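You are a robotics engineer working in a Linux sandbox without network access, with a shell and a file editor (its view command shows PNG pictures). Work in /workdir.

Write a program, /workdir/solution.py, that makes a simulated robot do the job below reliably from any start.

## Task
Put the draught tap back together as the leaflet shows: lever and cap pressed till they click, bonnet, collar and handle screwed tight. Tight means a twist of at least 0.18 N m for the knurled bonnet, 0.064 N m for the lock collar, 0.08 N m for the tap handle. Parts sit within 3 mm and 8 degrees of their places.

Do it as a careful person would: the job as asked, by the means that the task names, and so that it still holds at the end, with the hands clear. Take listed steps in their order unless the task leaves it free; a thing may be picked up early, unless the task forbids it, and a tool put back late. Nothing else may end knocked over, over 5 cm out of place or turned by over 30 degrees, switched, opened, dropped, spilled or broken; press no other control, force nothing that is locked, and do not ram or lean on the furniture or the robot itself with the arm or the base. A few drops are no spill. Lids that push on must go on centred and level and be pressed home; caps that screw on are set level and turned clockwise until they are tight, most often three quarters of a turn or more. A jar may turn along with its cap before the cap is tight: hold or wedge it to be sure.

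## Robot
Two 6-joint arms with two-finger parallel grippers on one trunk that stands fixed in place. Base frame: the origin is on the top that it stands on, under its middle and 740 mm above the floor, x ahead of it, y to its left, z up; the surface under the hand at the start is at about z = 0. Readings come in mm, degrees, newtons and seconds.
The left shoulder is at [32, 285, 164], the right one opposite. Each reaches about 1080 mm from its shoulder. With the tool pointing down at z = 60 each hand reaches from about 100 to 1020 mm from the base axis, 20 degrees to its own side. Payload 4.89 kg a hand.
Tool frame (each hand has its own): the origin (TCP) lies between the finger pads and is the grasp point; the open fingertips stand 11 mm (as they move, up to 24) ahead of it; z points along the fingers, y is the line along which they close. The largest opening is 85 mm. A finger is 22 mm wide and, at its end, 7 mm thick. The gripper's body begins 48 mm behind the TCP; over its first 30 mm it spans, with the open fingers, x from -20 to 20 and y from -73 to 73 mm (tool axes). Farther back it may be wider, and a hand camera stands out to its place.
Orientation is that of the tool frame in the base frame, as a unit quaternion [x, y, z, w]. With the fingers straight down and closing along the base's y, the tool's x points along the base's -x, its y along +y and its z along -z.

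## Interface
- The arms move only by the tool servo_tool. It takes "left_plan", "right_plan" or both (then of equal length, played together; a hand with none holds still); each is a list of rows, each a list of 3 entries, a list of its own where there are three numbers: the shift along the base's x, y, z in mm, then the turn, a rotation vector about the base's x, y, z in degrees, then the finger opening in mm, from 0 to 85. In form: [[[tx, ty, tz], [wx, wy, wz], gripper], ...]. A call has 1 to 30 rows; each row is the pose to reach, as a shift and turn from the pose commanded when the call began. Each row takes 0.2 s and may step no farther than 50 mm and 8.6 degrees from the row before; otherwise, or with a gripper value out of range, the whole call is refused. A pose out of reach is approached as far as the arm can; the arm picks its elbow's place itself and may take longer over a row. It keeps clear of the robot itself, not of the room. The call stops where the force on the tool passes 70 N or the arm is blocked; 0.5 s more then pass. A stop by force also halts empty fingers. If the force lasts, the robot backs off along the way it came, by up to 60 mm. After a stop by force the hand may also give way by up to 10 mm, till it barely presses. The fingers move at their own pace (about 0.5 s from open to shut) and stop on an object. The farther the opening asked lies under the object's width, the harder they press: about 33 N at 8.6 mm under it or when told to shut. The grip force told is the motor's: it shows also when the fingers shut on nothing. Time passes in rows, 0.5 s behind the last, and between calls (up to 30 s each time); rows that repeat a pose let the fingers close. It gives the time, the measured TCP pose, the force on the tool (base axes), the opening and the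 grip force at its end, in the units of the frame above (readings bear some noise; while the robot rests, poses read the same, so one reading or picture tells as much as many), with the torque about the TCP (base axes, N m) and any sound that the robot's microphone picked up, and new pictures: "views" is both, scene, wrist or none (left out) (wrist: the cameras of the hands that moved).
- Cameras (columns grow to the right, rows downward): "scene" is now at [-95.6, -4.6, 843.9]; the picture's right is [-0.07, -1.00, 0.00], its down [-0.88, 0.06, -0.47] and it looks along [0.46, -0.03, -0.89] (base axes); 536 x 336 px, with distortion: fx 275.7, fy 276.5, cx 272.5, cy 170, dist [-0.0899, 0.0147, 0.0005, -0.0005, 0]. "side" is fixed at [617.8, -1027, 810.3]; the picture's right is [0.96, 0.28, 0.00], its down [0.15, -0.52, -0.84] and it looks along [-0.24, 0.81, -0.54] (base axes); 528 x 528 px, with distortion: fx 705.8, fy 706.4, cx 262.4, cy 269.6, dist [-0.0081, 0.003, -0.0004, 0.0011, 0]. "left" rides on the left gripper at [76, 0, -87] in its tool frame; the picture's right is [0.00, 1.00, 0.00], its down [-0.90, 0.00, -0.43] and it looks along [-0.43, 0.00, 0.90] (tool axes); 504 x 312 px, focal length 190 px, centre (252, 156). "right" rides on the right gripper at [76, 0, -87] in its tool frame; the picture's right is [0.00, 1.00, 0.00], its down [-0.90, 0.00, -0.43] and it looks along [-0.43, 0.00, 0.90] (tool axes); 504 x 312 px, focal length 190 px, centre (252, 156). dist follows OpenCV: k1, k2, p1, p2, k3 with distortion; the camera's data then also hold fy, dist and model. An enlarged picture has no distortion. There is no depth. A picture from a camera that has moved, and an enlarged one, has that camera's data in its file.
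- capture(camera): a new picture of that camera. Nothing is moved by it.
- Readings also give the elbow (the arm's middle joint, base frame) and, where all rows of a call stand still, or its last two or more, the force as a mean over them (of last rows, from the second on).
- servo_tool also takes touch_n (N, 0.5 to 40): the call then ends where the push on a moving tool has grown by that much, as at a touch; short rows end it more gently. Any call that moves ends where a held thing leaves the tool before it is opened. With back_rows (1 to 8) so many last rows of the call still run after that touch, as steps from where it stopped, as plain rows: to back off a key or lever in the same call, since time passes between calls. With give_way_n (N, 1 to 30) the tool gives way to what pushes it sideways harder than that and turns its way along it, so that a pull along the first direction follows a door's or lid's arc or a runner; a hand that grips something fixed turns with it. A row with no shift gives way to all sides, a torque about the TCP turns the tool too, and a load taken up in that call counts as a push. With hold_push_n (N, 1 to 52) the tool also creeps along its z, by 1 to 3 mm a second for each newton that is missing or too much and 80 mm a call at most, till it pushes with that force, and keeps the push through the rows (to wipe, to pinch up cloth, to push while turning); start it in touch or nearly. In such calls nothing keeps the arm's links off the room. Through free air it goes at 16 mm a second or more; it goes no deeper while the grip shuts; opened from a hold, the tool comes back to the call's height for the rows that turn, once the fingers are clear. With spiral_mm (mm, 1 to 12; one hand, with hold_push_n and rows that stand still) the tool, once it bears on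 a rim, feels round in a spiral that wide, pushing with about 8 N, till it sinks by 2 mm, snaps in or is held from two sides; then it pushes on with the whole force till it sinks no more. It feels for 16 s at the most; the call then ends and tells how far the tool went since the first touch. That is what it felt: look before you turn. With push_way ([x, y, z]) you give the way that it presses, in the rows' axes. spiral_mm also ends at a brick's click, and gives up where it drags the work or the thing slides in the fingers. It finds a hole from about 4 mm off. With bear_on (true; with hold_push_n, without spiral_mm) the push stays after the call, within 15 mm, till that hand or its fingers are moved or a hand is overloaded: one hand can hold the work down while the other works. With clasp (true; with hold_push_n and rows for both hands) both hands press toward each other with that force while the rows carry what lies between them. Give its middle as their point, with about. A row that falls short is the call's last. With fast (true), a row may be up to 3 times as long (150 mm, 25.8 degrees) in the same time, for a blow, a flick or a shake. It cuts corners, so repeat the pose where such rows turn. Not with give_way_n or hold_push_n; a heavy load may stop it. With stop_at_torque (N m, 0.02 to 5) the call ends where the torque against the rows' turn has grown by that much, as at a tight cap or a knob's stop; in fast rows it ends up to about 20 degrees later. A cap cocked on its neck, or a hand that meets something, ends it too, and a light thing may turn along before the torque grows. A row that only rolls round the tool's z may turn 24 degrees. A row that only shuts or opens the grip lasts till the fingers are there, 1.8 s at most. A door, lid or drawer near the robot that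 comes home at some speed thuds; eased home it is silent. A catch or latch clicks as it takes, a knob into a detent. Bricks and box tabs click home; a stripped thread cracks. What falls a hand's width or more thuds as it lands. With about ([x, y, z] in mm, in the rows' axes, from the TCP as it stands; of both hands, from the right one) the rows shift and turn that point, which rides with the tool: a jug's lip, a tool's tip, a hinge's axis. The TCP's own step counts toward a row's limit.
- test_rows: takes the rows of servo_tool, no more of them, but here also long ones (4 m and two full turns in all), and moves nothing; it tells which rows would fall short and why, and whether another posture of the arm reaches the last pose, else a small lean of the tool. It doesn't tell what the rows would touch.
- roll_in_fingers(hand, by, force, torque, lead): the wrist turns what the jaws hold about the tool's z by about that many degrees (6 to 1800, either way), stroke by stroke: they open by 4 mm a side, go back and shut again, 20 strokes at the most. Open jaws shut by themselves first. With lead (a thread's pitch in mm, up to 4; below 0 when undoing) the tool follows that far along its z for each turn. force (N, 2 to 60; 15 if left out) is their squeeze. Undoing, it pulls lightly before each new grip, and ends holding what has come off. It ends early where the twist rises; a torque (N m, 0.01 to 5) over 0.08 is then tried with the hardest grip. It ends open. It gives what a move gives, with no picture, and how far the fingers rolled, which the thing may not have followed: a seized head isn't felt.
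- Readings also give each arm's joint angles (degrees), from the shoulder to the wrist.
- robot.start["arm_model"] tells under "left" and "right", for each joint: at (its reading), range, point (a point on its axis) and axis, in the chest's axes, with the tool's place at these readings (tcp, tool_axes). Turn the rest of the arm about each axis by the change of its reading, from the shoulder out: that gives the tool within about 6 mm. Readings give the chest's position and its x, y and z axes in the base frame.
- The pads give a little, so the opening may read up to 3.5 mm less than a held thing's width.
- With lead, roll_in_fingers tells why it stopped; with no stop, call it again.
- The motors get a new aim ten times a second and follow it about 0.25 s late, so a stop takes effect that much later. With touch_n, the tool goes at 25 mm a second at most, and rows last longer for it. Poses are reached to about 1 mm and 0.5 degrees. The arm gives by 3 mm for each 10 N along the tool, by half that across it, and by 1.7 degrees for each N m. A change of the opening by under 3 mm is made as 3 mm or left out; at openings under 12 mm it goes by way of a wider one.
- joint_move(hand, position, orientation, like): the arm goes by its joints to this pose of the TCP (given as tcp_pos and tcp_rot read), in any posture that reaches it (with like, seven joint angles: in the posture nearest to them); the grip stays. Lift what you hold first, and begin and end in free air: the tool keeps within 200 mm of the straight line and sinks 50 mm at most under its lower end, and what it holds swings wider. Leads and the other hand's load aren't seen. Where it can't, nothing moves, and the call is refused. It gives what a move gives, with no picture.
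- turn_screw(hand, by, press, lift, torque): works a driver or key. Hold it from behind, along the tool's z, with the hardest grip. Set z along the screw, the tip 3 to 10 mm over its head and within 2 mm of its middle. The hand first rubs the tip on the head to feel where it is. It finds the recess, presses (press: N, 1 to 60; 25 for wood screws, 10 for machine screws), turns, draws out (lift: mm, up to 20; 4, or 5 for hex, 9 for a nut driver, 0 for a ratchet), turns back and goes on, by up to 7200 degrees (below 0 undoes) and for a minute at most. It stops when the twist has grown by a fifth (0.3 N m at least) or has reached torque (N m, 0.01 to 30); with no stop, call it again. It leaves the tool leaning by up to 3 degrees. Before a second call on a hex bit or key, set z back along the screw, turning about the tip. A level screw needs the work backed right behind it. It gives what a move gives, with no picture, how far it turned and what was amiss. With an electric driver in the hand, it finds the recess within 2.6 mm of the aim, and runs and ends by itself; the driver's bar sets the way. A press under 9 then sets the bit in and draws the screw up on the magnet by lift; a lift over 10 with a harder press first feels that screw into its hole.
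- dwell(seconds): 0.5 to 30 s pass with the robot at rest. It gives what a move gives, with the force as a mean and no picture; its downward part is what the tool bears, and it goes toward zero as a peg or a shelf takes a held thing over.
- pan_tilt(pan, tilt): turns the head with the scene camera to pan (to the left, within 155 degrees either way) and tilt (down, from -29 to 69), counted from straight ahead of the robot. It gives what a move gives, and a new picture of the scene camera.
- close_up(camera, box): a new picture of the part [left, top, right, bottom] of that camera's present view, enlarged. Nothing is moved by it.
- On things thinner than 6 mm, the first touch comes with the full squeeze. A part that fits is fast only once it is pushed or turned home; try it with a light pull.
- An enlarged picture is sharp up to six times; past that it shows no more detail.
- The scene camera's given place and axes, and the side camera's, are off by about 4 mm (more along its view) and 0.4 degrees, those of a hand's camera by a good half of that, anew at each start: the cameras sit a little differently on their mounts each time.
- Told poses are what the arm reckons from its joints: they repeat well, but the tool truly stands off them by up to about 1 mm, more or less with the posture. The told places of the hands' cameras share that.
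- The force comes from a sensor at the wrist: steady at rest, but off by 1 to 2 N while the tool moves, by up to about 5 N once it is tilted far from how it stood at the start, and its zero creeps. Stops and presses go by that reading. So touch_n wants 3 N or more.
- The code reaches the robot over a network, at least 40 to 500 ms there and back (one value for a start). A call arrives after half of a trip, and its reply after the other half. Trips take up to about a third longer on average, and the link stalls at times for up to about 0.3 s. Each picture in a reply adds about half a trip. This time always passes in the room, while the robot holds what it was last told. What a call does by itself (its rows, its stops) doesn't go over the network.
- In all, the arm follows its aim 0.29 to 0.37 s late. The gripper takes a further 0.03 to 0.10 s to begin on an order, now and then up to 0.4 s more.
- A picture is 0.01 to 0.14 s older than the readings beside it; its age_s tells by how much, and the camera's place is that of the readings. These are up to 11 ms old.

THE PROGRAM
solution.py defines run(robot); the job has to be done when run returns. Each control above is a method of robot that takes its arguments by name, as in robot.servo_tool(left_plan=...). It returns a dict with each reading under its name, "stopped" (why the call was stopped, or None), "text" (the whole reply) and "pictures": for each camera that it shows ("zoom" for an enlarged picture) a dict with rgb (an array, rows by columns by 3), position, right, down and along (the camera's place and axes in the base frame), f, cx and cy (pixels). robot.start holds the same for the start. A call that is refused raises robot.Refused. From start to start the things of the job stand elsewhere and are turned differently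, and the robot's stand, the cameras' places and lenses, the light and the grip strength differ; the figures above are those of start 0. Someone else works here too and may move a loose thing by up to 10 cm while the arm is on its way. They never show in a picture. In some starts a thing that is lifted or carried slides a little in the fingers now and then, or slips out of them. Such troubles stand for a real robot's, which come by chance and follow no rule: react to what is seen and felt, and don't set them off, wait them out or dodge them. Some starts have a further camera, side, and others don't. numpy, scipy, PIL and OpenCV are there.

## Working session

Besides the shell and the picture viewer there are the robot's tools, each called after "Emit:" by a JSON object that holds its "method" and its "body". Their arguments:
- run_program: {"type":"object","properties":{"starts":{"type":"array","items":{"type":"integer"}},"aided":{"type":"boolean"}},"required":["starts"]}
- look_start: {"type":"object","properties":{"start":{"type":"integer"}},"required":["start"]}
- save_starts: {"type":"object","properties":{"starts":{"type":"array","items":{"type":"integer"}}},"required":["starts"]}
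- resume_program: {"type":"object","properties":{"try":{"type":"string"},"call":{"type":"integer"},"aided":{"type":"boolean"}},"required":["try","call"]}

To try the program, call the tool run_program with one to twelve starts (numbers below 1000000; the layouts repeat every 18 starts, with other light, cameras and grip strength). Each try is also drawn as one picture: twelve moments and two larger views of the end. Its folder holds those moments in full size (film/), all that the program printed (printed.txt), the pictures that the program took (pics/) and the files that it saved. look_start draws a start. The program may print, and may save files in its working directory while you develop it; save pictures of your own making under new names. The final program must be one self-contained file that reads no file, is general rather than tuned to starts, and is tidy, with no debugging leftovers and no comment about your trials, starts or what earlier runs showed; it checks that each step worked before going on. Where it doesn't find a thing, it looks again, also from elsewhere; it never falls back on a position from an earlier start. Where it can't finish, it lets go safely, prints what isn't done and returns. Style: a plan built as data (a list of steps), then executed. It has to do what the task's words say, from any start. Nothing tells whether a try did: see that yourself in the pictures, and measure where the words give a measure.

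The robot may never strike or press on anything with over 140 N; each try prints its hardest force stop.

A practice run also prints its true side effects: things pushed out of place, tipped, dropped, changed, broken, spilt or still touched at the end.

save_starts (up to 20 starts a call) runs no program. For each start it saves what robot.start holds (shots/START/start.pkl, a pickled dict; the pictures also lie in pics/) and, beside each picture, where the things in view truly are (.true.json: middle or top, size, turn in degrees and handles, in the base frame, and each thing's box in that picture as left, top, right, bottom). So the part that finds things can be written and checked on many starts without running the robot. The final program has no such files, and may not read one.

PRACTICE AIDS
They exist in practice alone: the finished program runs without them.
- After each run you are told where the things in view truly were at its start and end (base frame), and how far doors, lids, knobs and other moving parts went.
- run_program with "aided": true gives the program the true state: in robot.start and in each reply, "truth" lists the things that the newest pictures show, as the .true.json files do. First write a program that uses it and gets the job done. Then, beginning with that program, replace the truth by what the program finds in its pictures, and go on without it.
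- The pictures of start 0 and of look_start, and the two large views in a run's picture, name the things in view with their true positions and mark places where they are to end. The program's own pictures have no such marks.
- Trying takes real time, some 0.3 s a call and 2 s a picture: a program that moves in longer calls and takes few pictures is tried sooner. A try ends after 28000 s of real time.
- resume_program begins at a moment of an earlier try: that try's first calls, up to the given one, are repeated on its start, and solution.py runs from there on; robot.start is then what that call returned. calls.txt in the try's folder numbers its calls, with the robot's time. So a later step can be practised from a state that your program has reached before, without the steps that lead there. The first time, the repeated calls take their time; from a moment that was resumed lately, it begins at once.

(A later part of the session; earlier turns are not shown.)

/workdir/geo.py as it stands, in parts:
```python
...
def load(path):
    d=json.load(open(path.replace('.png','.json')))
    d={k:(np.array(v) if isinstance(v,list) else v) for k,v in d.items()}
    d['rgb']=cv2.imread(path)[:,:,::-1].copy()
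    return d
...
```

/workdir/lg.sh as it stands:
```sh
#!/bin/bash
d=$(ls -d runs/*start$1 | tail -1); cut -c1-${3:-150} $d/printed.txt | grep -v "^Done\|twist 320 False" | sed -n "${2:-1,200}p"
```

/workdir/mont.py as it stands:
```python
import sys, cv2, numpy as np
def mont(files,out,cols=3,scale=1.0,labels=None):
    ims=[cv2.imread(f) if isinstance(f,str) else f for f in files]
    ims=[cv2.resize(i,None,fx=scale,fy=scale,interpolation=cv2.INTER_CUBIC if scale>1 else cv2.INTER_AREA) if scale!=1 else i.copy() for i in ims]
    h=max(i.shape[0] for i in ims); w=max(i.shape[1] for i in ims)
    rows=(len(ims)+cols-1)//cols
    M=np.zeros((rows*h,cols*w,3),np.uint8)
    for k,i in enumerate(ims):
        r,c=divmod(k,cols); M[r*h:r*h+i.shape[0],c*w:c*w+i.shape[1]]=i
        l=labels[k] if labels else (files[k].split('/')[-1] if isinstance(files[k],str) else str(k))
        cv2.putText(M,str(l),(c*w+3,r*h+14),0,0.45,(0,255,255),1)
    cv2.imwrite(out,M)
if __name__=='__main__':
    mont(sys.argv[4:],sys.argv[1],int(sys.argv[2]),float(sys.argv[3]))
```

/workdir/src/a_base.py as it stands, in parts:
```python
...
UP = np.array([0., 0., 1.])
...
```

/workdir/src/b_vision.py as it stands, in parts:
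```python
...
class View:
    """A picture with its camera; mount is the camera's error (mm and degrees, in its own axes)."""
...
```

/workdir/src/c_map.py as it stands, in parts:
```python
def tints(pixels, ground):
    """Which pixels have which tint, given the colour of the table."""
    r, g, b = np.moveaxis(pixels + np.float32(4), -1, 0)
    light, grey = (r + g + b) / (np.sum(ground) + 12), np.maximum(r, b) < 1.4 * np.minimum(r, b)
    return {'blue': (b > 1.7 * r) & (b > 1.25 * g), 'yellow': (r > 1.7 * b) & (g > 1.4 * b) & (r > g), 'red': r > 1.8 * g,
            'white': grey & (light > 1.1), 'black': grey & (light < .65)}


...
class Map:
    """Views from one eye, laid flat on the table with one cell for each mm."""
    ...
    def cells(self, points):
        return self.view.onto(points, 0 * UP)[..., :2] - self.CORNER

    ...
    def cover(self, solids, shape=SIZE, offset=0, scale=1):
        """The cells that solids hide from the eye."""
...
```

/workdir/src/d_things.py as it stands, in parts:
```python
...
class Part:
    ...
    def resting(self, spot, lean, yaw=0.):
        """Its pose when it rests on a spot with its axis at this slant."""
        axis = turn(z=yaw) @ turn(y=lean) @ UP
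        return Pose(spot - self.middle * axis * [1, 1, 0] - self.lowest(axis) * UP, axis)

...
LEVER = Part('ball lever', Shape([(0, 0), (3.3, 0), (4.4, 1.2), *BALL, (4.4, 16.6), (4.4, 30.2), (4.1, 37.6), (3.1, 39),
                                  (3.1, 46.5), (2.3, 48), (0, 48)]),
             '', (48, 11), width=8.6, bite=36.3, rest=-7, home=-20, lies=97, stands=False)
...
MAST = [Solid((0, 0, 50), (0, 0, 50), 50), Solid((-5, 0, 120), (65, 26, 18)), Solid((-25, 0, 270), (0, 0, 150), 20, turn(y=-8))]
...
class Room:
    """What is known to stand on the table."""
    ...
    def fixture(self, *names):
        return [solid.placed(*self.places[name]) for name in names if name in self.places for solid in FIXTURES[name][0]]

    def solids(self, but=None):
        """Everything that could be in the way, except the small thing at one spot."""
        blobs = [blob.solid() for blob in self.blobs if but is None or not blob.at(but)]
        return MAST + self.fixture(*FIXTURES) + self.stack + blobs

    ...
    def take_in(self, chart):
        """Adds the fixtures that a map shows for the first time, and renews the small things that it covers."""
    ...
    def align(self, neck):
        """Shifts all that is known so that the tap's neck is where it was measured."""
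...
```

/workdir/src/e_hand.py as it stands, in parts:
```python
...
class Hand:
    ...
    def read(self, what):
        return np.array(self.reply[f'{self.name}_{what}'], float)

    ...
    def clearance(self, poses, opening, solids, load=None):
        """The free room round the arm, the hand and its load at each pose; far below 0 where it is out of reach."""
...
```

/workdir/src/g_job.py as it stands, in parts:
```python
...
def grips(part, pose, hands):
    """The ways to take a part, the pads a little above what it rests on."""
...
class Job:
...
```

```bash
cd /workdir && cat src/z_dev.py; ls; ls tries | tail -20
```

```text
# ================= development only
import time as _time
np.set_printoptions(precision=2, suppress=True, linewidth=200)
_n = [0]; _S = {}
def _overlay(v, shape, pose, size=260):
    P, T = shape.edges(pose.base, pose.axis, v.eye, gap=1.2)
    uv = v.project(P); lo, hi = uv.min(0), uv.max(0); c = (lo + hi) / 2; half = (hi - lo).max() * .7; k = size / 2 / half
    A = np.array([[k, 0, size / 2 - k * (c[0] - .5)], [0, k, size / 2 - k * (c[1] - .5)]])
    im = cv2.warpAffine((255 * (v.rgb[:, :, ::-1] / 255.) ** .6).astype(np.uint8), A, (size, size), flags=cv2.INTER_CUBIC)
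    for q in (uv - c) * k + size / 2: cv2.circle(im, (int(q[0] * 8), int(q[1] * 8)), 6, (0, 0, 255), -1, cv2.LINE_AA, 3)
    return im
def _save(tag, v, shape, pose):
    _n[0] += 1
    im = _overlay(v, shape, pose) if pose else cv2.resize(v.rgb[:, :, ::-1], (260, 161))
    cv2.putText(im, f'{pose.score:.2f}' if pose else 'none', (2, im.shape[0] - 5), 0, .5, (0, 255, 0), 1)
    cv2.imwrite(f'o{_n[0]:02d}_{tag}.png', im)
def _p(pose, part=None):
    return f'mid {pose.at(part.middle if part else 0)} slant {slant(pose.axis):.1f} yaw {bearing(pose.axis):.0f} score {pose.score:.2f}' if pose else 'None'
def _log(*a): print(f"[{_S['calls']} t{_S['clock']:.0f}]", *a, flush=True)
def _wrap(name, after):
    f = globals()[name]
    def g(*a):
        r = f(*a); after(r, *a); return r
    globals()[name] = g
def _a1(r, view, part, spot, reach): _log('pick_out', part.name, spot, reach, _p(r, part)); _save('pick', view, part.shape, r)
def _a2(r, first, second, part, pose, room): _log('pin_down', _p(r, part)); _save('pin', second, part.shape, r)
def _a3(r, view, part, pose, rot):
    _log('in_fingers shift', (r.at(part.middle) - pose.at(part.middle)) @ rot, 'lean %.1f' % (lean_in_hand(r.axis @ rot) - lean_in_hand(pose.axis @ rot)), 'score %.2f' % r.score); _save('hold', view, part.shape, r)
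_wrap('pick_out', _a1); _wrap('pin_down', _a2); _wrap('in_fingers', _a3)
def _method(cls, name, after):
    f = getattr(cls, name)
    def g(self, *a, **k):
        r = f(self, *a, **k); after(self, r, *a, **k); return r
    setattr(cls, name, g)
def _st(h): return f"F {h.read('ft_force')} Tz {h.read('ft_torque')[2]:.2f} w {h.read('width')} gf {h.read('finger_force')}"
_method(Job, 'measure_neck', lambda s, r, n: _log('neck', n, s.hand.neck, 'mount', s.hand.mount))
_method(Job, 'survey', lambda s, r, *a: _log('survey', {k: (v[0][:2], v[1]) for k, v in s.room.places.items()}, len(s.room.blobs)))
_method(Job, 'scan', lambda s, r, spot: _log('scan', spot, len(s.room.blobs)))
_method(Job, 'take', lambda s, r, *a: _log('took', s.hand.name, 'yaw %.0f' % s.hand.yaw(s.hand.pos, s.hand.rot), 'lean %.0f' % lean_in_hand(s.hand.held.axis), s.hand.held.base, _st(s.hand)))
_method(Job, 'put_down', lambda s, r: _log('put down', s.hand.pos))
_method(Job, 'set_on', lambda s, r, p: _log('set on %.2f (rest %.1f)' % (s.height(), p.rest), 'off', (s.hand.held.out_of(*s.hand.measured()).base - s.hand.neck)[:2], _st(s.hand)))
def _sh(h, r, by, *a, **k):
    if k.get('touch_n') and h.part and h.neck is not None: _log('  push', k['touch_n'], r, 'h %.2f' % (h.held.out_of(*h.measured()).base[2] - h.neck[2]), h.heard, _st(h))
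_method(Hand, 'shift', _sh)
def _truth(part):
    for t in _S.get('truth') or []:
        if t['name'].endswith(part.name) or t['name'] == 'handle cap' and part is CAP: return np.array(t['centre'], float), t['tilt'], t['yaw']
def _ch(s, r):
    t = _truth(s.hand.part)
    if t: _log('   true-est', (t[0] - s.hand.held.out_of(*s.hand.measured()).at(s.hand.part.middle)) @ s.hand.rot, 'tilt', t[1])
_method(Job, 'check_hold', _ch)
_method(Job, 'twist', lambda s, r, a, st, **k: a > 0 and _log('  twist %.0f' % r[0], r[1], 'h %.1f' % s.height(), _st(s.hand), '' if 'torque' in (s.hand.reply['stopped'] or 'torque') else s.hand.reply['stopped']))
_refine = refine
def refine(views, shape, *a):
    r = _refine(views, shape, *a); _S.setdefault('fits', []).append((views[-1], shape, r)); return r
def _on(s, r, part):
    v, sh, fit = max([f for f in _S['fits'] if f[0] is _S['fits'][-1][0]], key=lambda f: f[2].score)
    _log('on_tap', r and round(r - part.home, 2), 'true', _truth(part), 'score %.2f' % fit.score, 'off', (fit.base - s.hand.neck)[:2], 'slant %.1f' % slant(fit.axis)); _save('tap', v, sh, fit)
_method(Job, 'on_tap', _on)
class _Spy:
    def __init__(s, robot): s.r = robot; s.start = robot.start; s.Refused = robot.Refused; _S.update(calls=0, clock=0)
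    def __getattr__(s, name):
        def g(**k):
            r = getattr(s.r, name)(**k); _S['calls'] += 1; _S['truth'] = r.get('truth'); _S['clock'] = r.get('clock', _S['clock'])
            odd = [l for l in r['text'].splitlines() if any(w in l for w in ('heard', 'out of reach', 'fall short', 'left the', 'slip', 'spiral'))]
            if r.get('stopped') and 'touch_n' not in k and 'stop_at_torque' not in k: odd.append(r['stopped'])
            if odd: _log('   !', name, ' | '.join(odd)[:260])
            return r
        return g
_run = run
def run(robot):
    t = _time.time(); _run(_Spy(robot)); _log('real %.0f s, cpu %.0f s' % (_time.time() - t, _time.process_time()))
build.sh
dbg.py
ed.py
geo.py
h.py
last.py
layouts.pkl
lg.sh
lib0.py
main.py
mont.py
ov.py
pics
runs
shapes.py
shots
solution.py
src
start0
t1.py
t10.py
t11.py
t12.py
t13.py
t2.py
t3.py
t4.py
t5.py
t6.py
t7.py
t8.py
t9.py
v
vis0.py
x_flex.py
x_self.py
x_shapes.pyls: cannot access 'tries': No such file or directory
```

```bash
cd /workdir; cat t13.py ov.py; ls runs | tail; ./lg.sh 37 1,80 170; nproc; free -g
```

```text
import glob,json,time,sys,pickle,os
for f in 'a_base b_vision c_map d_things e_hand f_sight g_job'.split(): exec(open(f'src/{f}.py').read())
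np.set_printoptions(precision=0,suppress=True,linewidth=200)
PARTS={'ball seat':SEAT,'ball lever':LEVER,'bearing cup':CUP,'knurled bonnet':BONNET,'lock collar':COLLAR,'tap handle':HANDLE,'handle cap':CAP}
L=pickle.load(open('layouts.pkl','rb'))
def truepose(part,t):
    axis=turn(z=t['yaw'])@turn(x=t['tilt'])@UP if t['tilt'] else UP
    if t['tilt']: axis=turn(z=t['yaw']+67)@turn(y=t['tilt'])@UP
    return Pose(np.array(t['centre'],float)-part.middle*axis,axis)
for k,(places,T) in L.items():
    class R: start=pickle.load(open(f'shots/{k}/start.pkl','rb'))
    job=Job(R); room=job.room
    if k==16:
        lt,bt=T['tap leaflet'],T['drying board']; yaw=lt['yaw']+90
        places={'leaflet':(np.array(lt['centre'])*[1,1,0]-turn(z=yaw)@[96,0,0],yaw),'board':(np.array(bt['centre'])*[1,1,0],bt['yaw']),'tap':(np.array([228,115,0.]),0)}
    room.places=dict(places); out=[]
    for n,part in PARTS.items(): room.note(part,truepose(part,T[n]))
    for n,part in PARTS.items():
        pose=truepose(part,T[n]); res=[]
        if part is not LEVER:
          for swing in (0,45,90,135):
            for h in job.hands.values(): h.pos,h.rot=h.shoulder*[1,1,0]+turn(z=swing*h.side)@[390,-20*h.side,400],aim(swing*h.side)
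            r=job.rank(grips(part,pose,job.hands.values()),part.width+9,pose.at(part.middle))
            res.append(f"{len(r)}"+(f"{r[0].hand.name[0]}{r[0].cost:.0f}" if r else ''))
            if r and r[0].cost<1000: break
          if len(res)>1: out.append(f"{n.split()[-1]}{pose.base[:2]} {res}")
        room.blobs=[b for b in room.blobs if not b.at(pose.at(part.middle))]
    print(k,' | '.join(out))
import sys,glob
from mont import mont
d=sorted(glob.glob('runs/*'+sys.argv[1]))[-1]; f=sorted(glob.glob(d+'/o[0-9]*.png'),key=lambda s:int(s.split('/o')[-1].split('_')[0]))
f=eval('f['+(sys.argv[2] if len(sys.argv)>2 else ':')+']')
mont(f,'v/a.png',min(len(f),int(sys.argv[3]) if len(sys.argv)>3 else 7),float(sys.argv[4]) if len(sys.argv)>4 else 1)
025_start18
026_start18
027_start18
028_start16
029_start20
030_start20
031_start20
031_start36
031_start37
031_start39
[9 t8] survey {'leaflet': (array([464.5, 104.5]), np.float64(0.0)), 'tap': (array([284.5,  56.5]), np.float64(0.0)), 'board': (array([ 350.5, -145.5]), np.float64(64.0))}
[31 t49] neck left [274.89  71.05 118.9 ] mount [-1.35  0.06 -1.6  -0.2  -0.01 -0.37]
[55 t87] neck right [275.26  70.81 119.7 ] mount [ 0.08  2.16 -3.55 -0.18 -0.09 -0.12]
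[62 t102] pick_out ball seat [195.58 119.38   0.4 ] 28 mid [196.66 117.18   5.72] slant 0.9 yaw -74 score 0.77
[65 t105] pin_down mid [196.23 117.09   5.5 ] slant 0.0 yaw -81 score 0.68
[69 t112] took left yaw 105 lean -0 [ 0.06 -0.   28.7 ] F [ 0.6 -0.2 -0.6] Tz 0.00 w 16.9 gf 23.8
[72 t114] in_fingers shift [0.   0.   0.17] lean 0.0 score 0.50
[72 t114]    true-est [ 0.01 -0.24  0.62] tilt 0
[73 t117]   push 4 False h -1.78  F [ 0.4  0.3 -0.4] Tz 0.02 w 16.9 gf 23.9
[74 t119]   push 3.5 True h -4.58  F [0.4 0.4 0.4] Tz 0.02 w 16.9 gf 24.1
[74 t119] set on -4.58 (rest -4.0) off [-0.22  0.07] F [0.4 0.4 0.4] Tz 0.02 w 16.9 gf 24.1
[79 t124] on_tap 1.98 true (array([275.,  70., 104.]), 0, 67.0) score 0.65 off [0.4  0.22] slant 0.0
[86 t138] pick_out ball lever [  2.32 -46.5    0.4 ] 28 None
[86 t138] scan [  5.29 478.25   9.  ] 11
[89 t142] scan [  2.32 -46.5    9.  ] 10
[93 t148] pick_out ball lever [ 341.26 -131.19   10.4 ] 62 mid [ 361.77 -132.66    8.65] slant 96.2 yaw -116 score 0.24
ball lever: no hand can get at the ball lever; trying again
[96 t153] pick_out ball lever [ 361.77 -132.66   10.4 ] 28 mid [ 361.94 -133.11   13.32] slant 96.2 yaw -116 score 0.26
ball lever: no hand can get at the ball lever; trying again
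[99 t156] pick_out ball lever [ 361.94 -133.11   10.4 ] 28 mid [ 361.81 -132.93   13.99] slant 96.3 yaw -117 score 0.28
[102 t161] pin_down mid [ 362.46 -131.96   15.78] slant 97.0 yaw -117 score 0.44
[106 t168] took right yaw -117 lean -127 [33.11  0.    2.26] F [-0.7  0.9 -0.3] Tz 0.07 w 8.3 gf 24.0
[111 t178] put down [ 420.1 -323.3   57.3]
[114 t182] pick_out ball lever [ 420.03 -319.88    0.4 ] 28 mid [ 420.35 -321.42    5.3 ] slant 96.8 yaw -90 score 0.39
[117 t187] pin_down mid [ 420.17 -322.99    5.78] slant 97.0 yaw -90 score 0.42
[121 t195] took right yaw -90 lean -45 [17.67  0.   48.22] F [ 1.7 -2.7  0. ] Tz 0.17 w 8.3 gf 23.2
[124 t200] in_fingers shift [1.44 0.   1.45] lean 0.0 score 0.40
[124 t200]    true-est [-0.61  0.25 -0.25] tilt 1
[125 t203]   push 4 False h -4.30  F [-0.1  0.5 -1.2] Tz -0.01 w 8.3 gf 23.6
[126 t206]   push 3.5 True h -9.10  F [ 0.5  0.9 -0.5] Tz -0.04 w 8.3 gf 23.6
[126 t206] set on -9.10 (rest -7.0) off [-0.4  -0.38] F [ 0.5  0.9 -0.5] Tz -0.04 w 8.3 gf 23.6
[128 t212]    ! servo_tool heard: snap
[128 t212]   push 17 False h -23.95 heard: snap F [-0.2  1.6 10.6] Tz -0.07 w 8.3 gf 23.6
ball lever: the right arm was held up on its way; trying again
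[135 t225] pick_out ball lever [ 420.35 -321.42    0.4 ] 28 None
[139 t232] pick_out ball lever [  2.32 -46.5    0.4 ] 28 None
[139 t232] scan [  5.29 478.25   9.  ] 10
[142 t236] scan [  2.32 -46.5    9.  ] 10
[145 t241] scan [ 420.35 -321.42    5.3 ] 11
[148 t247] pick_out ball lever [ 341.26 -131.19   10.4 ] 62 None
[151 t251] scan [385.26  70.81   0.  ] 11
[154 t254] pick_out ball lever [298.76  70.81   8.4 ] 62 None
[161 t261] survey {'leaflet': (array([455.26, 118.81]), np.float64(0.0)), 'tap': (array([275.26,  70.81]), np.float64(0.0)), 'board': (array([ 341.26, -131.19]), np.float
[165 t270] pick_out ball lever [ 11.25 -60.82   0.4 ] 28 None
[165 t270] scan [ 14.92 464.38   9.  ] 10
[168 t273] scan [ 11.25 -60.82   9.  ] 12
[173 t283] scan [170. 290.   0.] 11
[178 t291] scan [ 170. -290.    0.] 11
[181 t295] scan [120.   0.   0.] 10
[184 t300] pick_out ball lever [74.27  0.95  0.4 ] 28 None
[187 t304] scan [74.27  0.95  9.  ] 10
[190 t307] pick_out ball lever [ 70.54 -21.72   0.4 ] 28 None
[194 t316] scan [ 70.54 -21.72   9.  ] 8
[197 t322] pick_out ball lever [81.67 29.13  0.4 ] 28 None
[200 t326] scan [81.67 29.13  9.  ] 8
[203 t330] pick_out ball lever [ 84.03 -23.99   0.4 ] 28 None
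[206 t333] scan [ 84.03 -23.99   9.  ] 8
[212 t345] scan [ 20. 150.   0.] 9
[215 t349] pick_out ball lever [161.13 221.56   0.4 ] 28 None
[218 t353] scan [161.13 221.56   9.  ] 9
[224 t364] scan [  20. -150.    0.] 9
[227 t368] pick_out ball lever [-21.19 -73.71   0.4 ] 28 None
[230 t372] scan [-21.19 -73.71   9.  ] 10
[230 t372] scan [  15.37 -368.09    9.  ] 10
[235 t381] scan [400. 280.   0.] 10
[240 t387] scan [ 400. -280.    0.] 11
[243 t391] scan [280.   0.   0.] 11
[248 t400] scan [260. 460.   0.] 11
[253 t407] scan [ 260. -460.    0.] 11
[260 t412] survey {'leaflet': (array([455.26, 118.81]), np.float64(0.0)), 'tap': (array([275.26,  70.81]), np.float64(0.0)), 'board': (array([ 341.26, -131.19]), np.float
Stopped: the ball lever is nowhere to be seen. Not done: press in the ball lever; put on the bearing cup; screw on the bonnet; screw on the lock collar; screw on the hand
[260 t412] real 244 s, cpu 25 s
2
               total        used        free      shared  buff/cache   available
Mem:               3           0           3           0           0           3
Swap:              0           0           0
```

View /workdir/start0/pics/000_scene.png

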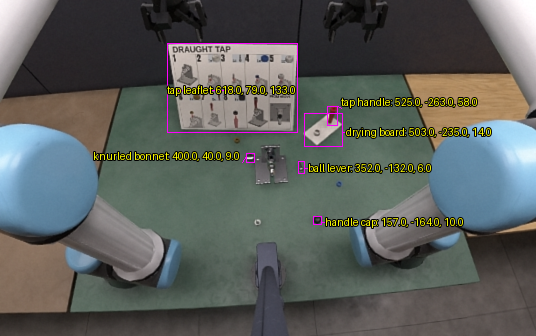

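```bash
cd /workdir && ./lg.sh 39 1,30 170; cat shots/3/pics/000_scene.true.json | head -c 2500; echo; cat t10.py; python -c "
import pickle
L=pickle.load(open('layouts.pkl','rb'))
for k,(p,T) in L.items(): print(k, p.get('tap'), T['ball lever'])
"
```

```text
[9 t9] survey {'leaflet': (array([430.5, 140.5]), np.float64(-5.0)), 'tap': (array([218.5,  62.5]), np.float64(0.0)), 'board': (array([ 196.5, -147.5]), np.float64(108.0)
[31 t53] neck left [225.08  71.02 118.2 ] mount [-2.6   0.68 -4.97  0.04  0.22 -0.04]
[54 t91] neck right [225.06  70.19 118.8 ] mount [ 1.49  1.04  0.15  0.07  0.04 -0.05]
[60 t105] pick_out ball seat [179.49 211.12  -0.5 ] 28 mid [178.52 209.8    5.27] slant 0.9 yaw -128 score 0.78
[63 t109] pin_down mid [178.46 209.98   4.6 ] slant 0.0 yaw -98 score 0.70
[67 t116] took left yaw 60 lean -15 [ 6.63 -0.   26.18] F [0.5 0.2 0.3] Tz 0.00 w 17.2 gf 35.1
[72 t126] put down [380.2 279.6  56.9]
[75 t130] pick_out ball seat [380.37 279.84  -0.5 ] 28 mid [381.16 280.38   4.99] slant 1.0 yaw -22 score 0.78
[78 t133] pin_down mid [380.88 280.62   4.6 ] slant 0.0 yaw -51 score 0.73
[82 t140] took left yaw 135 lean -0 [-0.34 -0.   27.9 ] F [ 0.2  0.9 -0.9] Tz -0.01 w 17.2 gf 35.4
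[85 t144] in_fingers shift [-0.   -0.   -0.08] lean 0.0 score 0.51
[85 t144]    true-est [ 0.32  0.28 -0.21] tilt 0
[86 t146]   push 4 False h -1.11  F [1.2 0.9 1. ] Tz 0.00 w 17.2 gf 35.8
[87 t149]   push 3.5 True h -3.41  F [1.2 1.  0.8] Tz 0.00 w 17.2 gf 35.9
[87 t149] set on -3.41 (rest -4.0) off [0.13 0.26] F [1.2 1.  0.8] Tz 0.00 w 17.2 gf 35.9
[92 t154] on_tap 1.79 true (array([225.,  70., 104.]), 0, 114.0) score 0.65 off [-0.28 -0.29] slant 0.1
[95 t157] pick_out ball lever [267.81 142.34  -0.5 ] 28 mid [263.56 142.89   4.89] slant 97.0 yaw -179 score 0.48
ball lever: no hand can get at the ball lever; trying again
[98 t160] pick_out ball lever [263.56 142.89  -0.5 ] 28 mid [263.29 142.66   4.94] slant 97.1 yaw -179 score 0.49
ball lever: no hand can get at the ball lever; trying again
[101 t163] pick_out ball lever [263.29 142.66  -0.5 ] 28 mid [263.39 142.68   4.84] slant 97.1 yaw -179 score 0.50
ball lever: no hand can get at the ball lever; trying again
[104 t166] pick_out ball lever [263.39 142.68  -0.5 ] 28 mid [263.39 142.66   4.87] slant 97.0 yaw -179 score 0.50
ball lever: no hand can get at the ball lever; trying again
[107 t170] pick_out ball lever [263.39 142.66  -0.5 ] 28 mid [263.39 142.68   4.81] slant 97.1 yaw -179 score 0.51
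ball lever: no hand can get at the ball lever; trying again
[110 t172] pick_out ball lever [263.39 142.68  -0.5 ] 28 mid [263.39 142.68   4.77] slant 97.0 yaw -179 score 0.50
ball lever: no hand can get at the ball lever; trying again
[113 t176] pick_out ball lever [263.39 142.68  -0.5 ] 28 mid [263.4  142.67   4.87] slant 97.1 yaw -179 score 0.49
ball lever: no hand can get at the ball lever; trying again
{"time_s": 0.0, "things": [{"name": "ball seat", "centre": [179.0, 209.0, 5.0], "size": [17.0, 17.0, 9.0], "yaw": 141.0, "tilt": 0, "foot_top_z": [0.0, 9.0]}, {"name": "bearing cup", "centre": [188.0, -27.0, 5.0], "size": [17.0, 17.0, 9.0], "yaw": -35.0, "tilt": 0, "foot_top_z": [0.0, 9.0]}, {"name": "ball lever", "centre": [264.0, 142.0, 6.0], "size": [15.0, 15.0, 48.0], "yaw": -87.0, "tilt": 97, "foot_top_z": [-6.0, 18.0], "box": [210, 162, 214, 175]}, {"name": "knurled bonnet", "centre": [-30.0, 160.0, 9.0], "size": [30.0, 30.0, 18.0], "yaw": 137.0, "tilt": 0, "foot_top_z": [0.0, 18.0], "box": [211, 249, 222, 259]}, {"name": "lock collar", "centre": [324.0, 216.0, 5.0], "size": [20.0, 20.0, 9.0], "yaw": -63.0, "tilt": 0, "foot_top_z": [0.0, 9.0]}, {"name": "tap handle", "centre": [214.0, -172.0, 58.0], "size": [24.0, 24.0, 96.0], "yaw": -72.0, "tilt": 0, "foot_top_z": [10.0, 106.0], "box": [299, 151, 308, 167]}, {"name": "handle cap", "centre": [49.0, -115.0, 10.0], "size": [24.0, 24.0, 19.0], "yaw": -50.0, "tilt": 0, "foot_top_z": [0.0, 19.0], "box": [292, 209, 300, 218]}, {"name": "tap leaflet", "centre": [524.0, 142.0, 133.0], "size": [420.0, 193.0, 265.0], "yaw": -94.0, "tilt": 0, "foot_top_z": [0.0, 265.0], "box": [120, 40, 261, 136]}, {"name": "drying board", "centre": [203.0, -139.0, 14.0], "size": [140.0, 70.0, 27.0], "yaw": -72.0, "tilt": 0, "foot_top_z": [0.0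, 27.0], "box": [271, 155, 315, 187]}]}
import pickle,sys,glob
for f in 'a_base b_vision c_map d_things e_hand f_sight g_job'.split(): exec(open(f'src/{f}.py').read())
np.set_printoptions(precision=1,suppress=True,linewidth=200)
class R: start=pickle.load(open('shots/2/start.pkl','rb'))
job=Job(R); job.room.places={'leaflet': (np.array([533,-154,0]),3.), 'tap': (np.array([325,-30,0.]),0.), 'board': (np.array([405,-254,0]),78.)}
h=job.hands['left']; h.neck=np.array([325,-30,119.]); h.part=LEVER; h.held=Pose(np.array([17.44,0,47.43]),unit([-1,0,-1])); h.pos,h.rot=np.array([324,160,50.]),aim(0,52)
point=h.neck+8*UP
for wound in range(-150,151,30):
    rot=aim(h.heading(point,aim(0))+wound); rot=Rot.align_vectors([UP],[rot@h.held.axis])[0].as_matrix()@rot; pos=point-rot@h.held.base
    sol=job.room.solids(); load=LEVER.balls(h.held)
    print(wound,h.clearance([(pos+UP*u,rot) for u in (0,30,130)],8.6,sol,load),h.clearance([(pos-28*UP,rot)],8.6,[s for s in sol if s.distance(h.neck-UP)>0]),h.clearance(h.arc(pos,rot,250),8.6,sol,load))
0 (array([314.5, -31.5,   0. ]), np.float64(0.0)) {'name': 'ball lever', 'centre': [352.0, -132.0, 6.0], 'size': [15.0, 15.0, 48.0], 'yaw': -60.0, 'tilt': 97, 'foot_top_z': [-6.0, 18.0], 'box': [91, 0, 106, 26]}
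1 (array([282.5,  72.5,   0. ]), np.float64(0.0)) {'name': 'ball lever', 'centre': [361.0, -133.0, 16.0], 'size': [15.0, 15.0, 48.0], 'yaw': 177.0, 'tilt': 97, 'foot_top_z': [4.0, 28.0], 'box': [8, 23, 34, 38]}
2 (array([320.5, -31.5,   0. ]), np.float64(0.0)) {'name': 'ball lever', 'centre': [204.0, -158.0, 6.0], 'size': [15.0, 15.0, 48.0], 'yaw': -53.0, 'tilt': 97, 'foot_top_z': [-6.0, 18.0]}
3 (array([228.5,  68.5,   0. ]), np.float64(0.0)) {'name': 'ball lever', 'centre': [264.0, 142.0, 6.0], 'size': [15.0, 15.0, 48.0], 'yaw': -87.0, 'tilt': 97, 'foot_top_z': [-6.0, 18.0]}
4 (array([324.5,  16.5,   0. ]), np.float64(0.0)) {'name': 'ball lever', 'centre': [419.0, 155.0, 6.0], 'size': [15.0, 15.0, 48.0], 'yaw': 123.0, 'tilt': 97, 'foot_top_z': [-6.0, 18.0], 'box': [90, 10, 105, 41]}
5 (array([324.5,  18.5,   0. ]), np.float64(0.0)) {'name': 'ball lever', 'centre': [245.0, -306.0, 6.0], 'size': [15.0, 15.0, 48.0], 'yaw': -94.0, 'tilt': 97, 'foot_top_z': [-6.0, 18.0]}
6 (array([332.5,  72.5,   0. ]), np.float64(0.0)) {'name': 'ball lever', 'centre': [222.0, 24.0, 6.0], 'size': [15.0, 15.0, 48.0], 'yaw': -26.0, 'tilt': 97, 'foot_top_z': [-6.0, 18.0]}
7 (array([326.5,  16.5,   0. ]), np.float64(0.0)) {'name': 'ball lever', 'centre': [175.0, -119.0, 6.0], 'size': [15.0, 15.0, 48.0], 'yaw': -102.0, 'tilt': 97, 'foot_top_z': [-6.0, 18.0]}
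8 (array([318.5, -35.5,   0. ]), np.float64(0.0)) {'name': 'ball lever', 'centre': [197.0, -58.0, 6.0], 'size': [15.0, 15.0, 48.0], 'yaw': -90.0, 'tilt': 97, 'foot_top_z': [-6.0, 18.0]}
9 (array([322.5, -35.5,   0. ]), np.float64(0.0)) {'name': 'ball lever', 'centre': [293.0, -61.0, 12.0], 'size': [15.0, 15.0, 48.0], 'yaw': -143.0, 'tilt': 113, 'foot_top_z': [-5.0, 29.0]}
10 (array([278.5, 114.5,   0. ]), np.float64(0.0)) {'name': 'ball lever', 'centre': [357.0, 8.0, 6.0], 'size': [15.0, 15.0, 48.0], 'yaw': -51.0, 'tilt': 97, 'foot_top_z': [-6.0, 18.0], 'box': [58, 20, 82, 35]}
11 (array([280.5,  66.5,   0. ]), np.float64(0.0)) {'name': 'ball lever', 'centre': [366.0, 22.0, 6.0], 'size': [15.0, 15.0, 48.0], 'yaw': 29.0, 'tilt': 97, 'foot_top_z': [-6.0, 18.0], 'box': [36, 43, 64, 52]}
12 (array([324.5,  24.5,   0. ]), np.float64(0.0)) {'name': 'ball lever', 'centre': [253.0, -169.0, 6.0], 'size': [15.0, 15.0, 48.0], 'yaw': -94.0, 'tilt': 97, 'foot_top_z': [-6.0, 18.0]}
13 (array([280.5, -27.5,   0. ]), np.float64(0.0)) {'name': 'ball lever', 'centre': [151.0, -98.0, 6.0], 'size': [15.0, 15.0, 48.0], 'yaw': -92.0, 'tilt': 97, 'foot_top_z': [-6.0, 18.0]}
14 (array([332.5, -31.5,   0. ]), np.float64(0.0)) {'name': 'ball lever', 'centre': [344.0, -251.0, 16.0], 'size': [15.0, 15.0, 48.0], 'yaw': -58.0, 'tilt': 97, 'foot_top_z': [4.0, 28.0]}
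15 (array([224.5, -29.5,   0. ]), np.float64(0.0)) {'name': 'ball lever', 'centre': [222.0, 132.0, 6.0], 'size': [15.0, 15.0, 48.0], 'yaw': -152.0, 'tilt': 97, 'foot_top_z': [-6.0, 18.0]}
16 None {'name': 'ball lever', 'centre': [183.0, -1.0, 6.0], 'size': [15.0, 15.0, 48.0], 'yaw': 39.0, 'tilt': 97, 'foot_top_z': [-6.0, 18.0]}
17 (array([334.5, -71.5,   0. ]), np.float64(0.0)) {'name': 'ball lever', 'centre': [475.0, -319.0, 6.0], 'size': [15.0, 15.0, 48.0], 'yaw': -118.0, 'tilt': 97, 'foot_top_z': [-7.0, 19.0], 'box': [106, 88, 114, 109]}
```

```bash
cd /workdir && ls runs/031_start37 runs/031_start37/pics | head -120; cat t12.py t11.py | head -80
```

```text
runs/031_start37:
calls.txt
film
film.png
o01_pick.png
o02_pin.png
o03_hold.png
o04_tap.png
o05_pick.png
o06_pick.png
o07_pick.png
o08_pick.png
o09_pin.png
o10_pick.png
o11_pin.png
o12_hold.png
o13_pick.png
o14_pick.png
o15_pick.png
o16_pick.png
o17_pick.png
o18_pick.png
o19_pick.png
o20_pick.png
o21_pick.png
o22_pick.png
o23_pick.png
pics
printed.txt
solution.py

runs/031_start37/pics:
000_left.json
000_left.png
000_right.json
000_right.png
000_scene.json
000_scene.png
000_side.json
000_side.png
006_scene.json
006_scene.png
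007_zoom.json
007_zoom.png
008_zoom.json
008_zoom.png
009_zoom.json
009_zoom.png
010_zoom.json
010_zoom.png
014_zoom.json
014_zoom.png
019_zoom.json
019_zoom.png
023_zoom.json
023_zoom.png
027_zoom.json
027_zoom.png
030_zoom.json
030_zoom.png
034_zoom.json
034_zoom.png
047_zoom.json
047_zoom.png
050_zoom.json
050_zoom.png
054_zoom.json
054_zoom.png
057_zoom.json
057_zoom.png
061_zoom.json
061_zoom.png
065_zoom.json
065_zoom.png
078_zoom.json
078_zoom.png
082_zoom.json
082_zoom.png
090_zoom.json
090_zoom.png
098_zoom.json
098_zoom.png
107_zoom.json
107_zoom.png
110_zoom.json
110_zoom.png
115_zoom.json
115_zoom.png
118_zoom.json
118_zoom.png
122_zoom.json
122_zoom.png
125_zoom.json
125_zoom.png
140_zoom.json
140_zoom.png
143_zoom.json
143_zoom.png
151_zoom.json
151_zoom.png
164_zoom.json
164_zoom.png
169_zoom.json
169_zoom.png
172_zoom.json
172_zoom.png
175_zoom.json
175_zoom.png
179_zoom.json
179_zoom.png
182_zoom.json
182_zoom.png
186_zoom.json
186_zoom.png
189_scene.json
189_scene.png
190_zoom.json
190_zoom.png
191_zoom.json
191_zoom.png
import glob,json,time,sys,pickle,os
for f in 'a_base b_vision c_map d_things e_hand f_sight g_job'.split(): exec(open(f'src/{f}.py').read())
from geo import load
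np.set_printoptions(precision=0,suppress=True,linewidth=200)
PARTS={'ball seat':SEAT,'ball lever':LEVER,'bearing cup':CUP,'knurled bonnet':BONNET,'lock collar':COLLAR,'tap handle':HANDLE,'handle cap':CAP}
if not os.path.exists('layouts.pkl'):
    L={}
    for d in sorted(glob.glob('runs/02[12]_*'),key=lambda d:int(d.split('start')[1])):
        k=int(d.split('start')[1])%18; room=Room(); T={}
        for f in glob.glob(f'shots/{k}/pics/*.true.json'): T.update({t['name']:t for t in json.load(open(f))['things']})
        try:
            views=[View(load(f)) for f in sorted(glob.glob(d+'/pics/*zoom.png'))]; room.take_in(Map(views))
        except Exception as e: print(k,e)
        L[k]=(room.places,T); print(k,{n:(p[0][:2],p[1]) for n,p in room.places.items()},len(T))
    pickle.dump(L,open('layouts.pkl','wb'))
L=pickle.load(open('layouts.pkl','rb'))
for k,(places,T) in L.items(): print(k,' '.join(f"{n.split()[-1]}({t['centre'][0]:.0f},{t['centre'][1]:.0f},{t['centre'][2]:.0f})" + (f"t{t['tilt']}" if t['tilt'] not in (0,97) else '') for n,t in T.items() if n in PARTS), 'tap',places.get('tap',[None])[0])
import pickle,re,numpy as np,collections
np.set_printoptions(precision=0,suppress=True,linewidth=200)
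rec=pickle.load(open('runs/027_start18/self.pkl','rb'))
names=['o'+k for k in 'base hub up fore c k'.split()]+['w'+k for k in 'base hub up'.split()]+['h'+k for k in 'base hub up fore'.split()]
tab=collections.defaultdict(list)
for name,pos,rot,parts,n,t in rec:
    bad='fall short' in t
    why=re.search(r'\(row \d+: ([^;]*)',t).group(1) if bad else 'ok'
    rows=[int(x) for x in re.search(r'row ([\d, ]+) \(',t).group(1).split(',')] if bad else []
    if bad and n not in rows: why='way only'
    tab[names[parts.argmin()]].append((round(parts.min()),why))
for k,v in tab.items():
    print(k)
    for w in sorted({w for _,w in v}): print('   ',w[:40],sorted(d for d,x in v if x==w))
```

```bash
cd /workdir && cat > t14.py <<'E'
import glob,json,time,sys,pickle,os
for f in 'a_base b_vision c_map d_things e_hand f_sight g_job'.split(): exec(open(f'src/{f}.py').read())
np.set_printoptions(precision=0,suppress=True,linewidth=200)
L=pickle.load(open('layouts.pkl','rb'))
class R: start=pickle.load(open(f'shots/3/start.pkl','rb'))
job=Job(R); room=job.room; room.places=dict(L[3][0]); room.align(np.array([225,70,119.]))
pose=LEVER.resting(np.array([263.4,142.7,0]),97,-179)
sol=room.solids()
for o in grips(LEVER,pose,job.hands.values()):
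    h=o.hand
    col=[(o.pos+UP*u,o.rot) for u in (0,12,30,55,90,130)]
    each=[h.clearance(col,17.6,[s]).min() for s in sol]
    print(h.name,round(o.cost),'x',np.round(o.rot[:,0],2)*100,h.clearance(col,17.6,[]).min().round(),np.array(each))
E
python t14.py
```

```text
left 1000 x [100.   2.   0.] 41.0 [ 41.  41.  41.  41.  -1. -11. -17.  36.   4.  41.  41.  41.]
right 1000 x [100.   2.   0.] 41.0 [ 41.  41.  41.  41.  -1. -11. -17.  36.   4.  41.  41.  41.]
left 1020 x [100.   2.   0.] 41.0 [ 41.  41.  41.  41.  -1.  -7. -17.  33.   1.  41.  41.  41.]
right 1020 x [100.   2.   0.] 41.0 [ 41.  41.  41.  41.  -1.  -7. -17.  33.   1.  41.  41.  41.]
left 1015 x [97.  2. 26.] 36.0 [ 36.  36.  36.  36.   1.   1. -18.  23.  -7.  36.  36.  36.]
right 1015 x [97.  2. 26.] 18.0 [ 18.  18.  18.  18.   1.   1. -18.  18.  -7.  18.  18.  18.]
left 1035 x [97.  2. 26.] 35.0 [ 35.  35.  35.  35.   1.   4. -18.  20. -10.  35.  35.  35.]
right 1035 x [97.  2. 26.] 16.0 [ 16.  16.  16.  16.   1.   4. -18.  16. -10.  16.  16.  16.]
left 1015 x [ 97.   2. -26.] 41.0 [ 41.  41.  41.  41.   1. -24. -17.  41.  16.  41.  41.  41.]
right 1015 x [ 97.   2. -26.] 41.0 [ 41.  41.  41.  41.   1. -24. -17.  41.  16.  41.  41.  41.]
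left 1035 x [ 97.   2. -26.] 41.0 [ 41.  41.  41.  41.   1. -20. -17.  41.  13.  41.  41.  41.]
right 1035 x [ 97.   2. -26.] 41.0 [ 41.  41.  41.  41.   1. -20. -17.  41.  13.  41.  41.  41.]
left 1030 x [87.  2. 50.] 5.0 [  5.   5.   5.   5.   2.   5. -18.   2. -15.   5.   5.   5.]
right 1030 x [87.  2. 50.] -16.0 [-16. -16. -16. -16. -16. -16. -18. -16. -16. -16. -16. -16.]
left 1050 x [87.  2. 50.] 4.0 [  4.   4.   4.   4.   2.   4. -18.  -1. -13.   4.   4.   4.]
right 1050 x [87.  2. 50.] -16.0 [-16. -16. -16. -16. -16. -16. -18. -16. -16. -16. -16. -16.]
left 1030 x [ 87.   2. -50.] 37.0 [37. 37. 37. 37.  2. -8.  3. 37. 36. 37. 37. 37.]
right 1030 x [ 87.   2. -50.] 37.0 [37. 37. 37. 37.  2. -8.  3. 37. 36. 37. 37. 37.]
left 1050 x [ 87.   2. -50.] 37.0 [ 37.  37.  37.  37.   2. -10.  -1.  37.  33.  37.  37.  37.]
right 1050 x [ 87.   2. -50.] 37.0 [ 37.  37.  37.  37.   2. -10.  -1.  37.  33.  37.  37.  37.]
left 1045 x [71.  1. 71.] -5.0 [ -5.  -5.  -5.  -5.  -5.  -5. -15. -11.  -5.  -5.  -5.  -5.]
right 1045 x [71.  1. 71.] -28.0 [-28. -34. -28. -28. -28. -28. -28. -28. -28. -28. -28. -28.]
left 1065 x [71.  1. 71.] -5.0 [ -5.  -5.  -5.  -5.  -5.  -5. -12. -11.  -5.  -5.  -5.  -5.]
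right 1065 x [71.  1. 71.] -28.0 [-28. -34. -28. -28. -28. -28. -28. -28. -28. -28. -28. -28.]
left 52 x [62.  1. 79.] -2.0 [ -2.  -2.  -2.  -2.  -2.  -2.  -7. -11.  -2.  -2.  -2.  -2.]
right 52 x [62.  1. 79.] -26.0 [-27. -58. -35. -26. -26. -26. -26. -26. -26. -26. -26. -26.]
left 72 x [62.  1. 79.] -3.0 [ -3.  -3.  -3.  -3.  -3.  -3.  -3. -10.  -3.  -3.  -3.  -3.]
right 72 x [62.  1. 79.] -25.0 [-27. -58. -37. -25. -25. -25. -25. -25. -25. -25. -25. -25.]
left 1000 x [-100.   -2.    0.] 41.0 [ 41.  41.  41.  41.  -1. -11. -17.  36.   4.  41.  41.  41.]
right 1000 x [-100.   -2.    0.] 27.0 [ 27.  27.  27.  27.  -1. -11. -17.  27.   4.  27.  27.  27.]
left 1020 x [-100.   -2.    0.] 41.0 [ 41.  41.  41.  41.  -1.  -7. -17.  33.   1.  41.  41.  41.]
right 1020 x [-100.   -2.    0.] 25.0 [ 25.  25.  25.  25.  -1.  -7. -17.  25.   1.  25.  25.  25.]
left 1015 x [-97.  -2.  26.] 41.0 [ 41.  41.  41.  41.   1. -24. -17.  41.  16.  41.  41.  41.]
right 1015 x [-97.  -2.  26.] 38.0 [ 38.  38.  38.  38.   1. -24. -17.  38.  16.  38.  38.  38.]
left 1035 x [-97.  -2.  26.] 41.0 [ 41.  41.  41.  41.   1. -20. -17.  41.  13.  41.  41.  41.]
right 1035 x [-97.  -2.  26.] 36.0 [ 36.  36.  36.  36.   1. -20. -17.  36.  13.  36.  36.  36.]
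left 1015 x [-97.  -2. -26.] 36.0 [ 36.  36.  36.  36.   1.   1. -18.  23.  -7.  36.  36.  36.]
right 1015 x [-97.  -2. -26.] 18.0 [ 18.  18.  18.  18.   1.   1. -18.  18.  -7.  18.  18.  18.]
left 1035 x [-97.  -2. -26.] 35.0 [ 35.  35.  35.  35.   1.   4. -18.  20. -10.  35.  35.  35.]
right 1035 x [-97.  -2. -26.] 16.0 [ 16.  16.  16.  16.   1.   4. -18.  16. -10.  16.  16.  16.]
left 1030 x [-87.  -2.  50.] 37.0 [37. 37. 37. 37.  2. -8.  3. 37. 36. 37. 37. 37.]
right 1030 x [-87.  -2.  50.] 37.0 [37. 37. 37. 37.  2. -8.  3. 37. 36. 37. 37. 37.]
left 1050 x [-87.  -2.  50.] 37.0 [ 37.  37.  37.  37.   2. -10.  -1.  37.  33.  37.  37.  37.]
right 1050 x [-87.  -2.  50.] 37.0 [ 37.  37.  37.  37.   2. -10.  -1.  37.  33.  37.  37.  37.]
left 1030 x [-87.  -2. -50.] 5.0 [  5.   5.   5.   5.   2.   5. -18.   2. -15.   5.   5.   5.]
right 1030 x [-87.  -2. -50.] -16.0 [-16. -16. -16. -16. -16. -16. -18. -16. -16. -16. -16. -16.]
left 1050 x [-87.  -2. -50.] 4.0 [  4.   4.   4.   4.   2.   4. -18.  -1. -13.   4.   4.   4.]
right 1050 x [-87.  -2. -50.] -16.0 [-16. -16. -16. -16. -16. -16. -18. -16. -16. -16. -16. -16.]
left 1045 x [-71.  -1.  71.] 31.0 [31. 31. 31. 31.  1. -1. 14. 31. 31. 31. 31. 31.]
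right 1045 x [-71.  -1.  71.] 31.0 [31. 31. 31. 31.  1. -1. 14. 31. 31. 31. 31. 31.]
left 1065 x [-71.  -1.  71.] 31.0 [31. 31. 31. 31.  1. -4. 12. 31. 31. 31. 31. 31.]
right 1065 x [-71.  -1.  71.] 31.0 [31. 31. 31. 31.  1. -4. 12. 31. 31. 31. 31. 31.]
left 1052 x [-62.  -1.  79.] 27.0 [27. 27. 27.  9.  1.  1. 17. 27. 27. 27. 27. 27.]
right 1052 x [-62.  -1.  79.] 27.0 [27. 27. 27.  8.  1.  1. 17. 27. 27. 27. 27. 27.]
left 1072 x [-62.  -1.  79.] 27.0 [27. 27. 27. 12.  1.  0. 16. 27. 27. 27. 27. 27.]
right 1072 x [-62.  -1.  79.] 27.0 [27. 27. 27. 11.  1.  0. 16. 27. 27. 27. 27. 27.]
```

```bash
cd /workdir && cat > t15.py <<'E'
import glob,json,time,sys,pickle,os
for f in 'a_base b_vision c_map d_things e_hand f_sight g_job'.split(): exec(open(f'src/{f}.py').read())
from geo import load
np.set_printoptions(precision=0,suppress=True,linewidth=200)
d=sorted(glob.glob('runs/*'+sys.argv[1]))[-1]
ims=[]
room=Room()
for grp in sys.argv[2:]:
    views=[View(load(f'{d}/pics/{int(n):03d}_zoom.png')) for n in grp.split(',')]
    m=Map(views); room.take_in(m)
    im=(255*(m.rgb[:,:,::-1]/255.)**.6).astype(np.uint8).copy()
    for sol,col in ((MAST+room.fixture('leaflet'),(0,0,255)),(room.fixture('tap','board'),(255,0,0))):
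        c,_=cv2.findContours(m.cover(sol),cv2.RETR_LIST,cv2.CHAIN_APPROX_SIMPLE); cv2.drawContours(im,c,-1,col,1)
    for b in room.blobs:
        q=m.cells(b.spot).astype(int); cv2.circle(im,(int(q[1]),int(q[0])),18,(0,255,255),1)
        print(grp,b.spot,round(b.length),round(b.width),b.cut,{k:round(v,2) for k,v in b.tints.items() if v>.05})
    r,c=np.where(m.seen); im=im[r.min():r.max(),c.min():c.max()][::-1,::-1]
    ims.append(cv2.resize(im,None,fx=620/im.shape[0],fy=620/im.shape[0]) if len(sys.argv)>3 else im)
cv2.imwrite('v/a.png',np.hstack(ims))
E
python t15.py 031_start37 7,8,9,10; grep -n "close_up" runs/031_start37/calls.txt | sed -n 28,50p | cut -c1-100
```

```text
7,8,9,10 [-27. -69.   9.] 12 10 False {}
7,8,9,10 [ 12. -61.   9.] 59 9 True {'white': np.float64(0.26)}
7,8,9,10 [ -2. -75.   9.] 14 7 False {}
7,8,9,10 [ 15. 464.   9.] 28 3 False {}
7,8,9,10 [ 93. -20.   9.] 74 37 True {'black': np.float64(0.24)}
7,8,9,10 [175. 209.   9.] 29 28 False {'white': np.float64(0.36), 'black': np.float64(0.32)}
7,8,9,10 [ 191. -151.    9.] 21 21 False {'blue': np.float64(0.59), 'black': np.float64(0.07)}
7,8,9,10 [205. 105.   9.] 20 19 False {'white': np.float64(0.64)}
7,8,9,10 [300. 156.   9.] 23 21 False {'yellow': np.float64(0.78)}
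7,8,9,10 [ 343. -181.   64.] 72 30 True {'red': np.float64(0.86)}
7,8,9,10 [408.  66.   9.] 19 7 True {'black': np.float64(1.0)}
7,8,9,10 [715. 392.   9.] 45 2 True {'white': np.float64(1.0)}
117:117 187.7 s close_up
124:124 199.9 s close_up
135:135 224.8 s close_up
139:139 232.6 s close_up
142:142 236.3 s close_up
145:145 241.3 s close_up
148:148 247.1 s close_up
151:151 251.4 s close_up
154:154 254.4 s close_up
158:158 261.7 s close_up
159:159 262.1 s close_up
160:160 262.4 s close_up
161:161 262.7 s close_up
165:165 269.8 s close_up
168:168 273.5 s close_up
173:173 282.9 s close_up
178:178 291.2 s close_up
181:181 295.0 s close_up
184:184 300.3 s close_up
187:187 304.0 s close_up
190:190 307.7 s close_up
194:194 316.6 s close_up
197:197 322.3 s close_up
```

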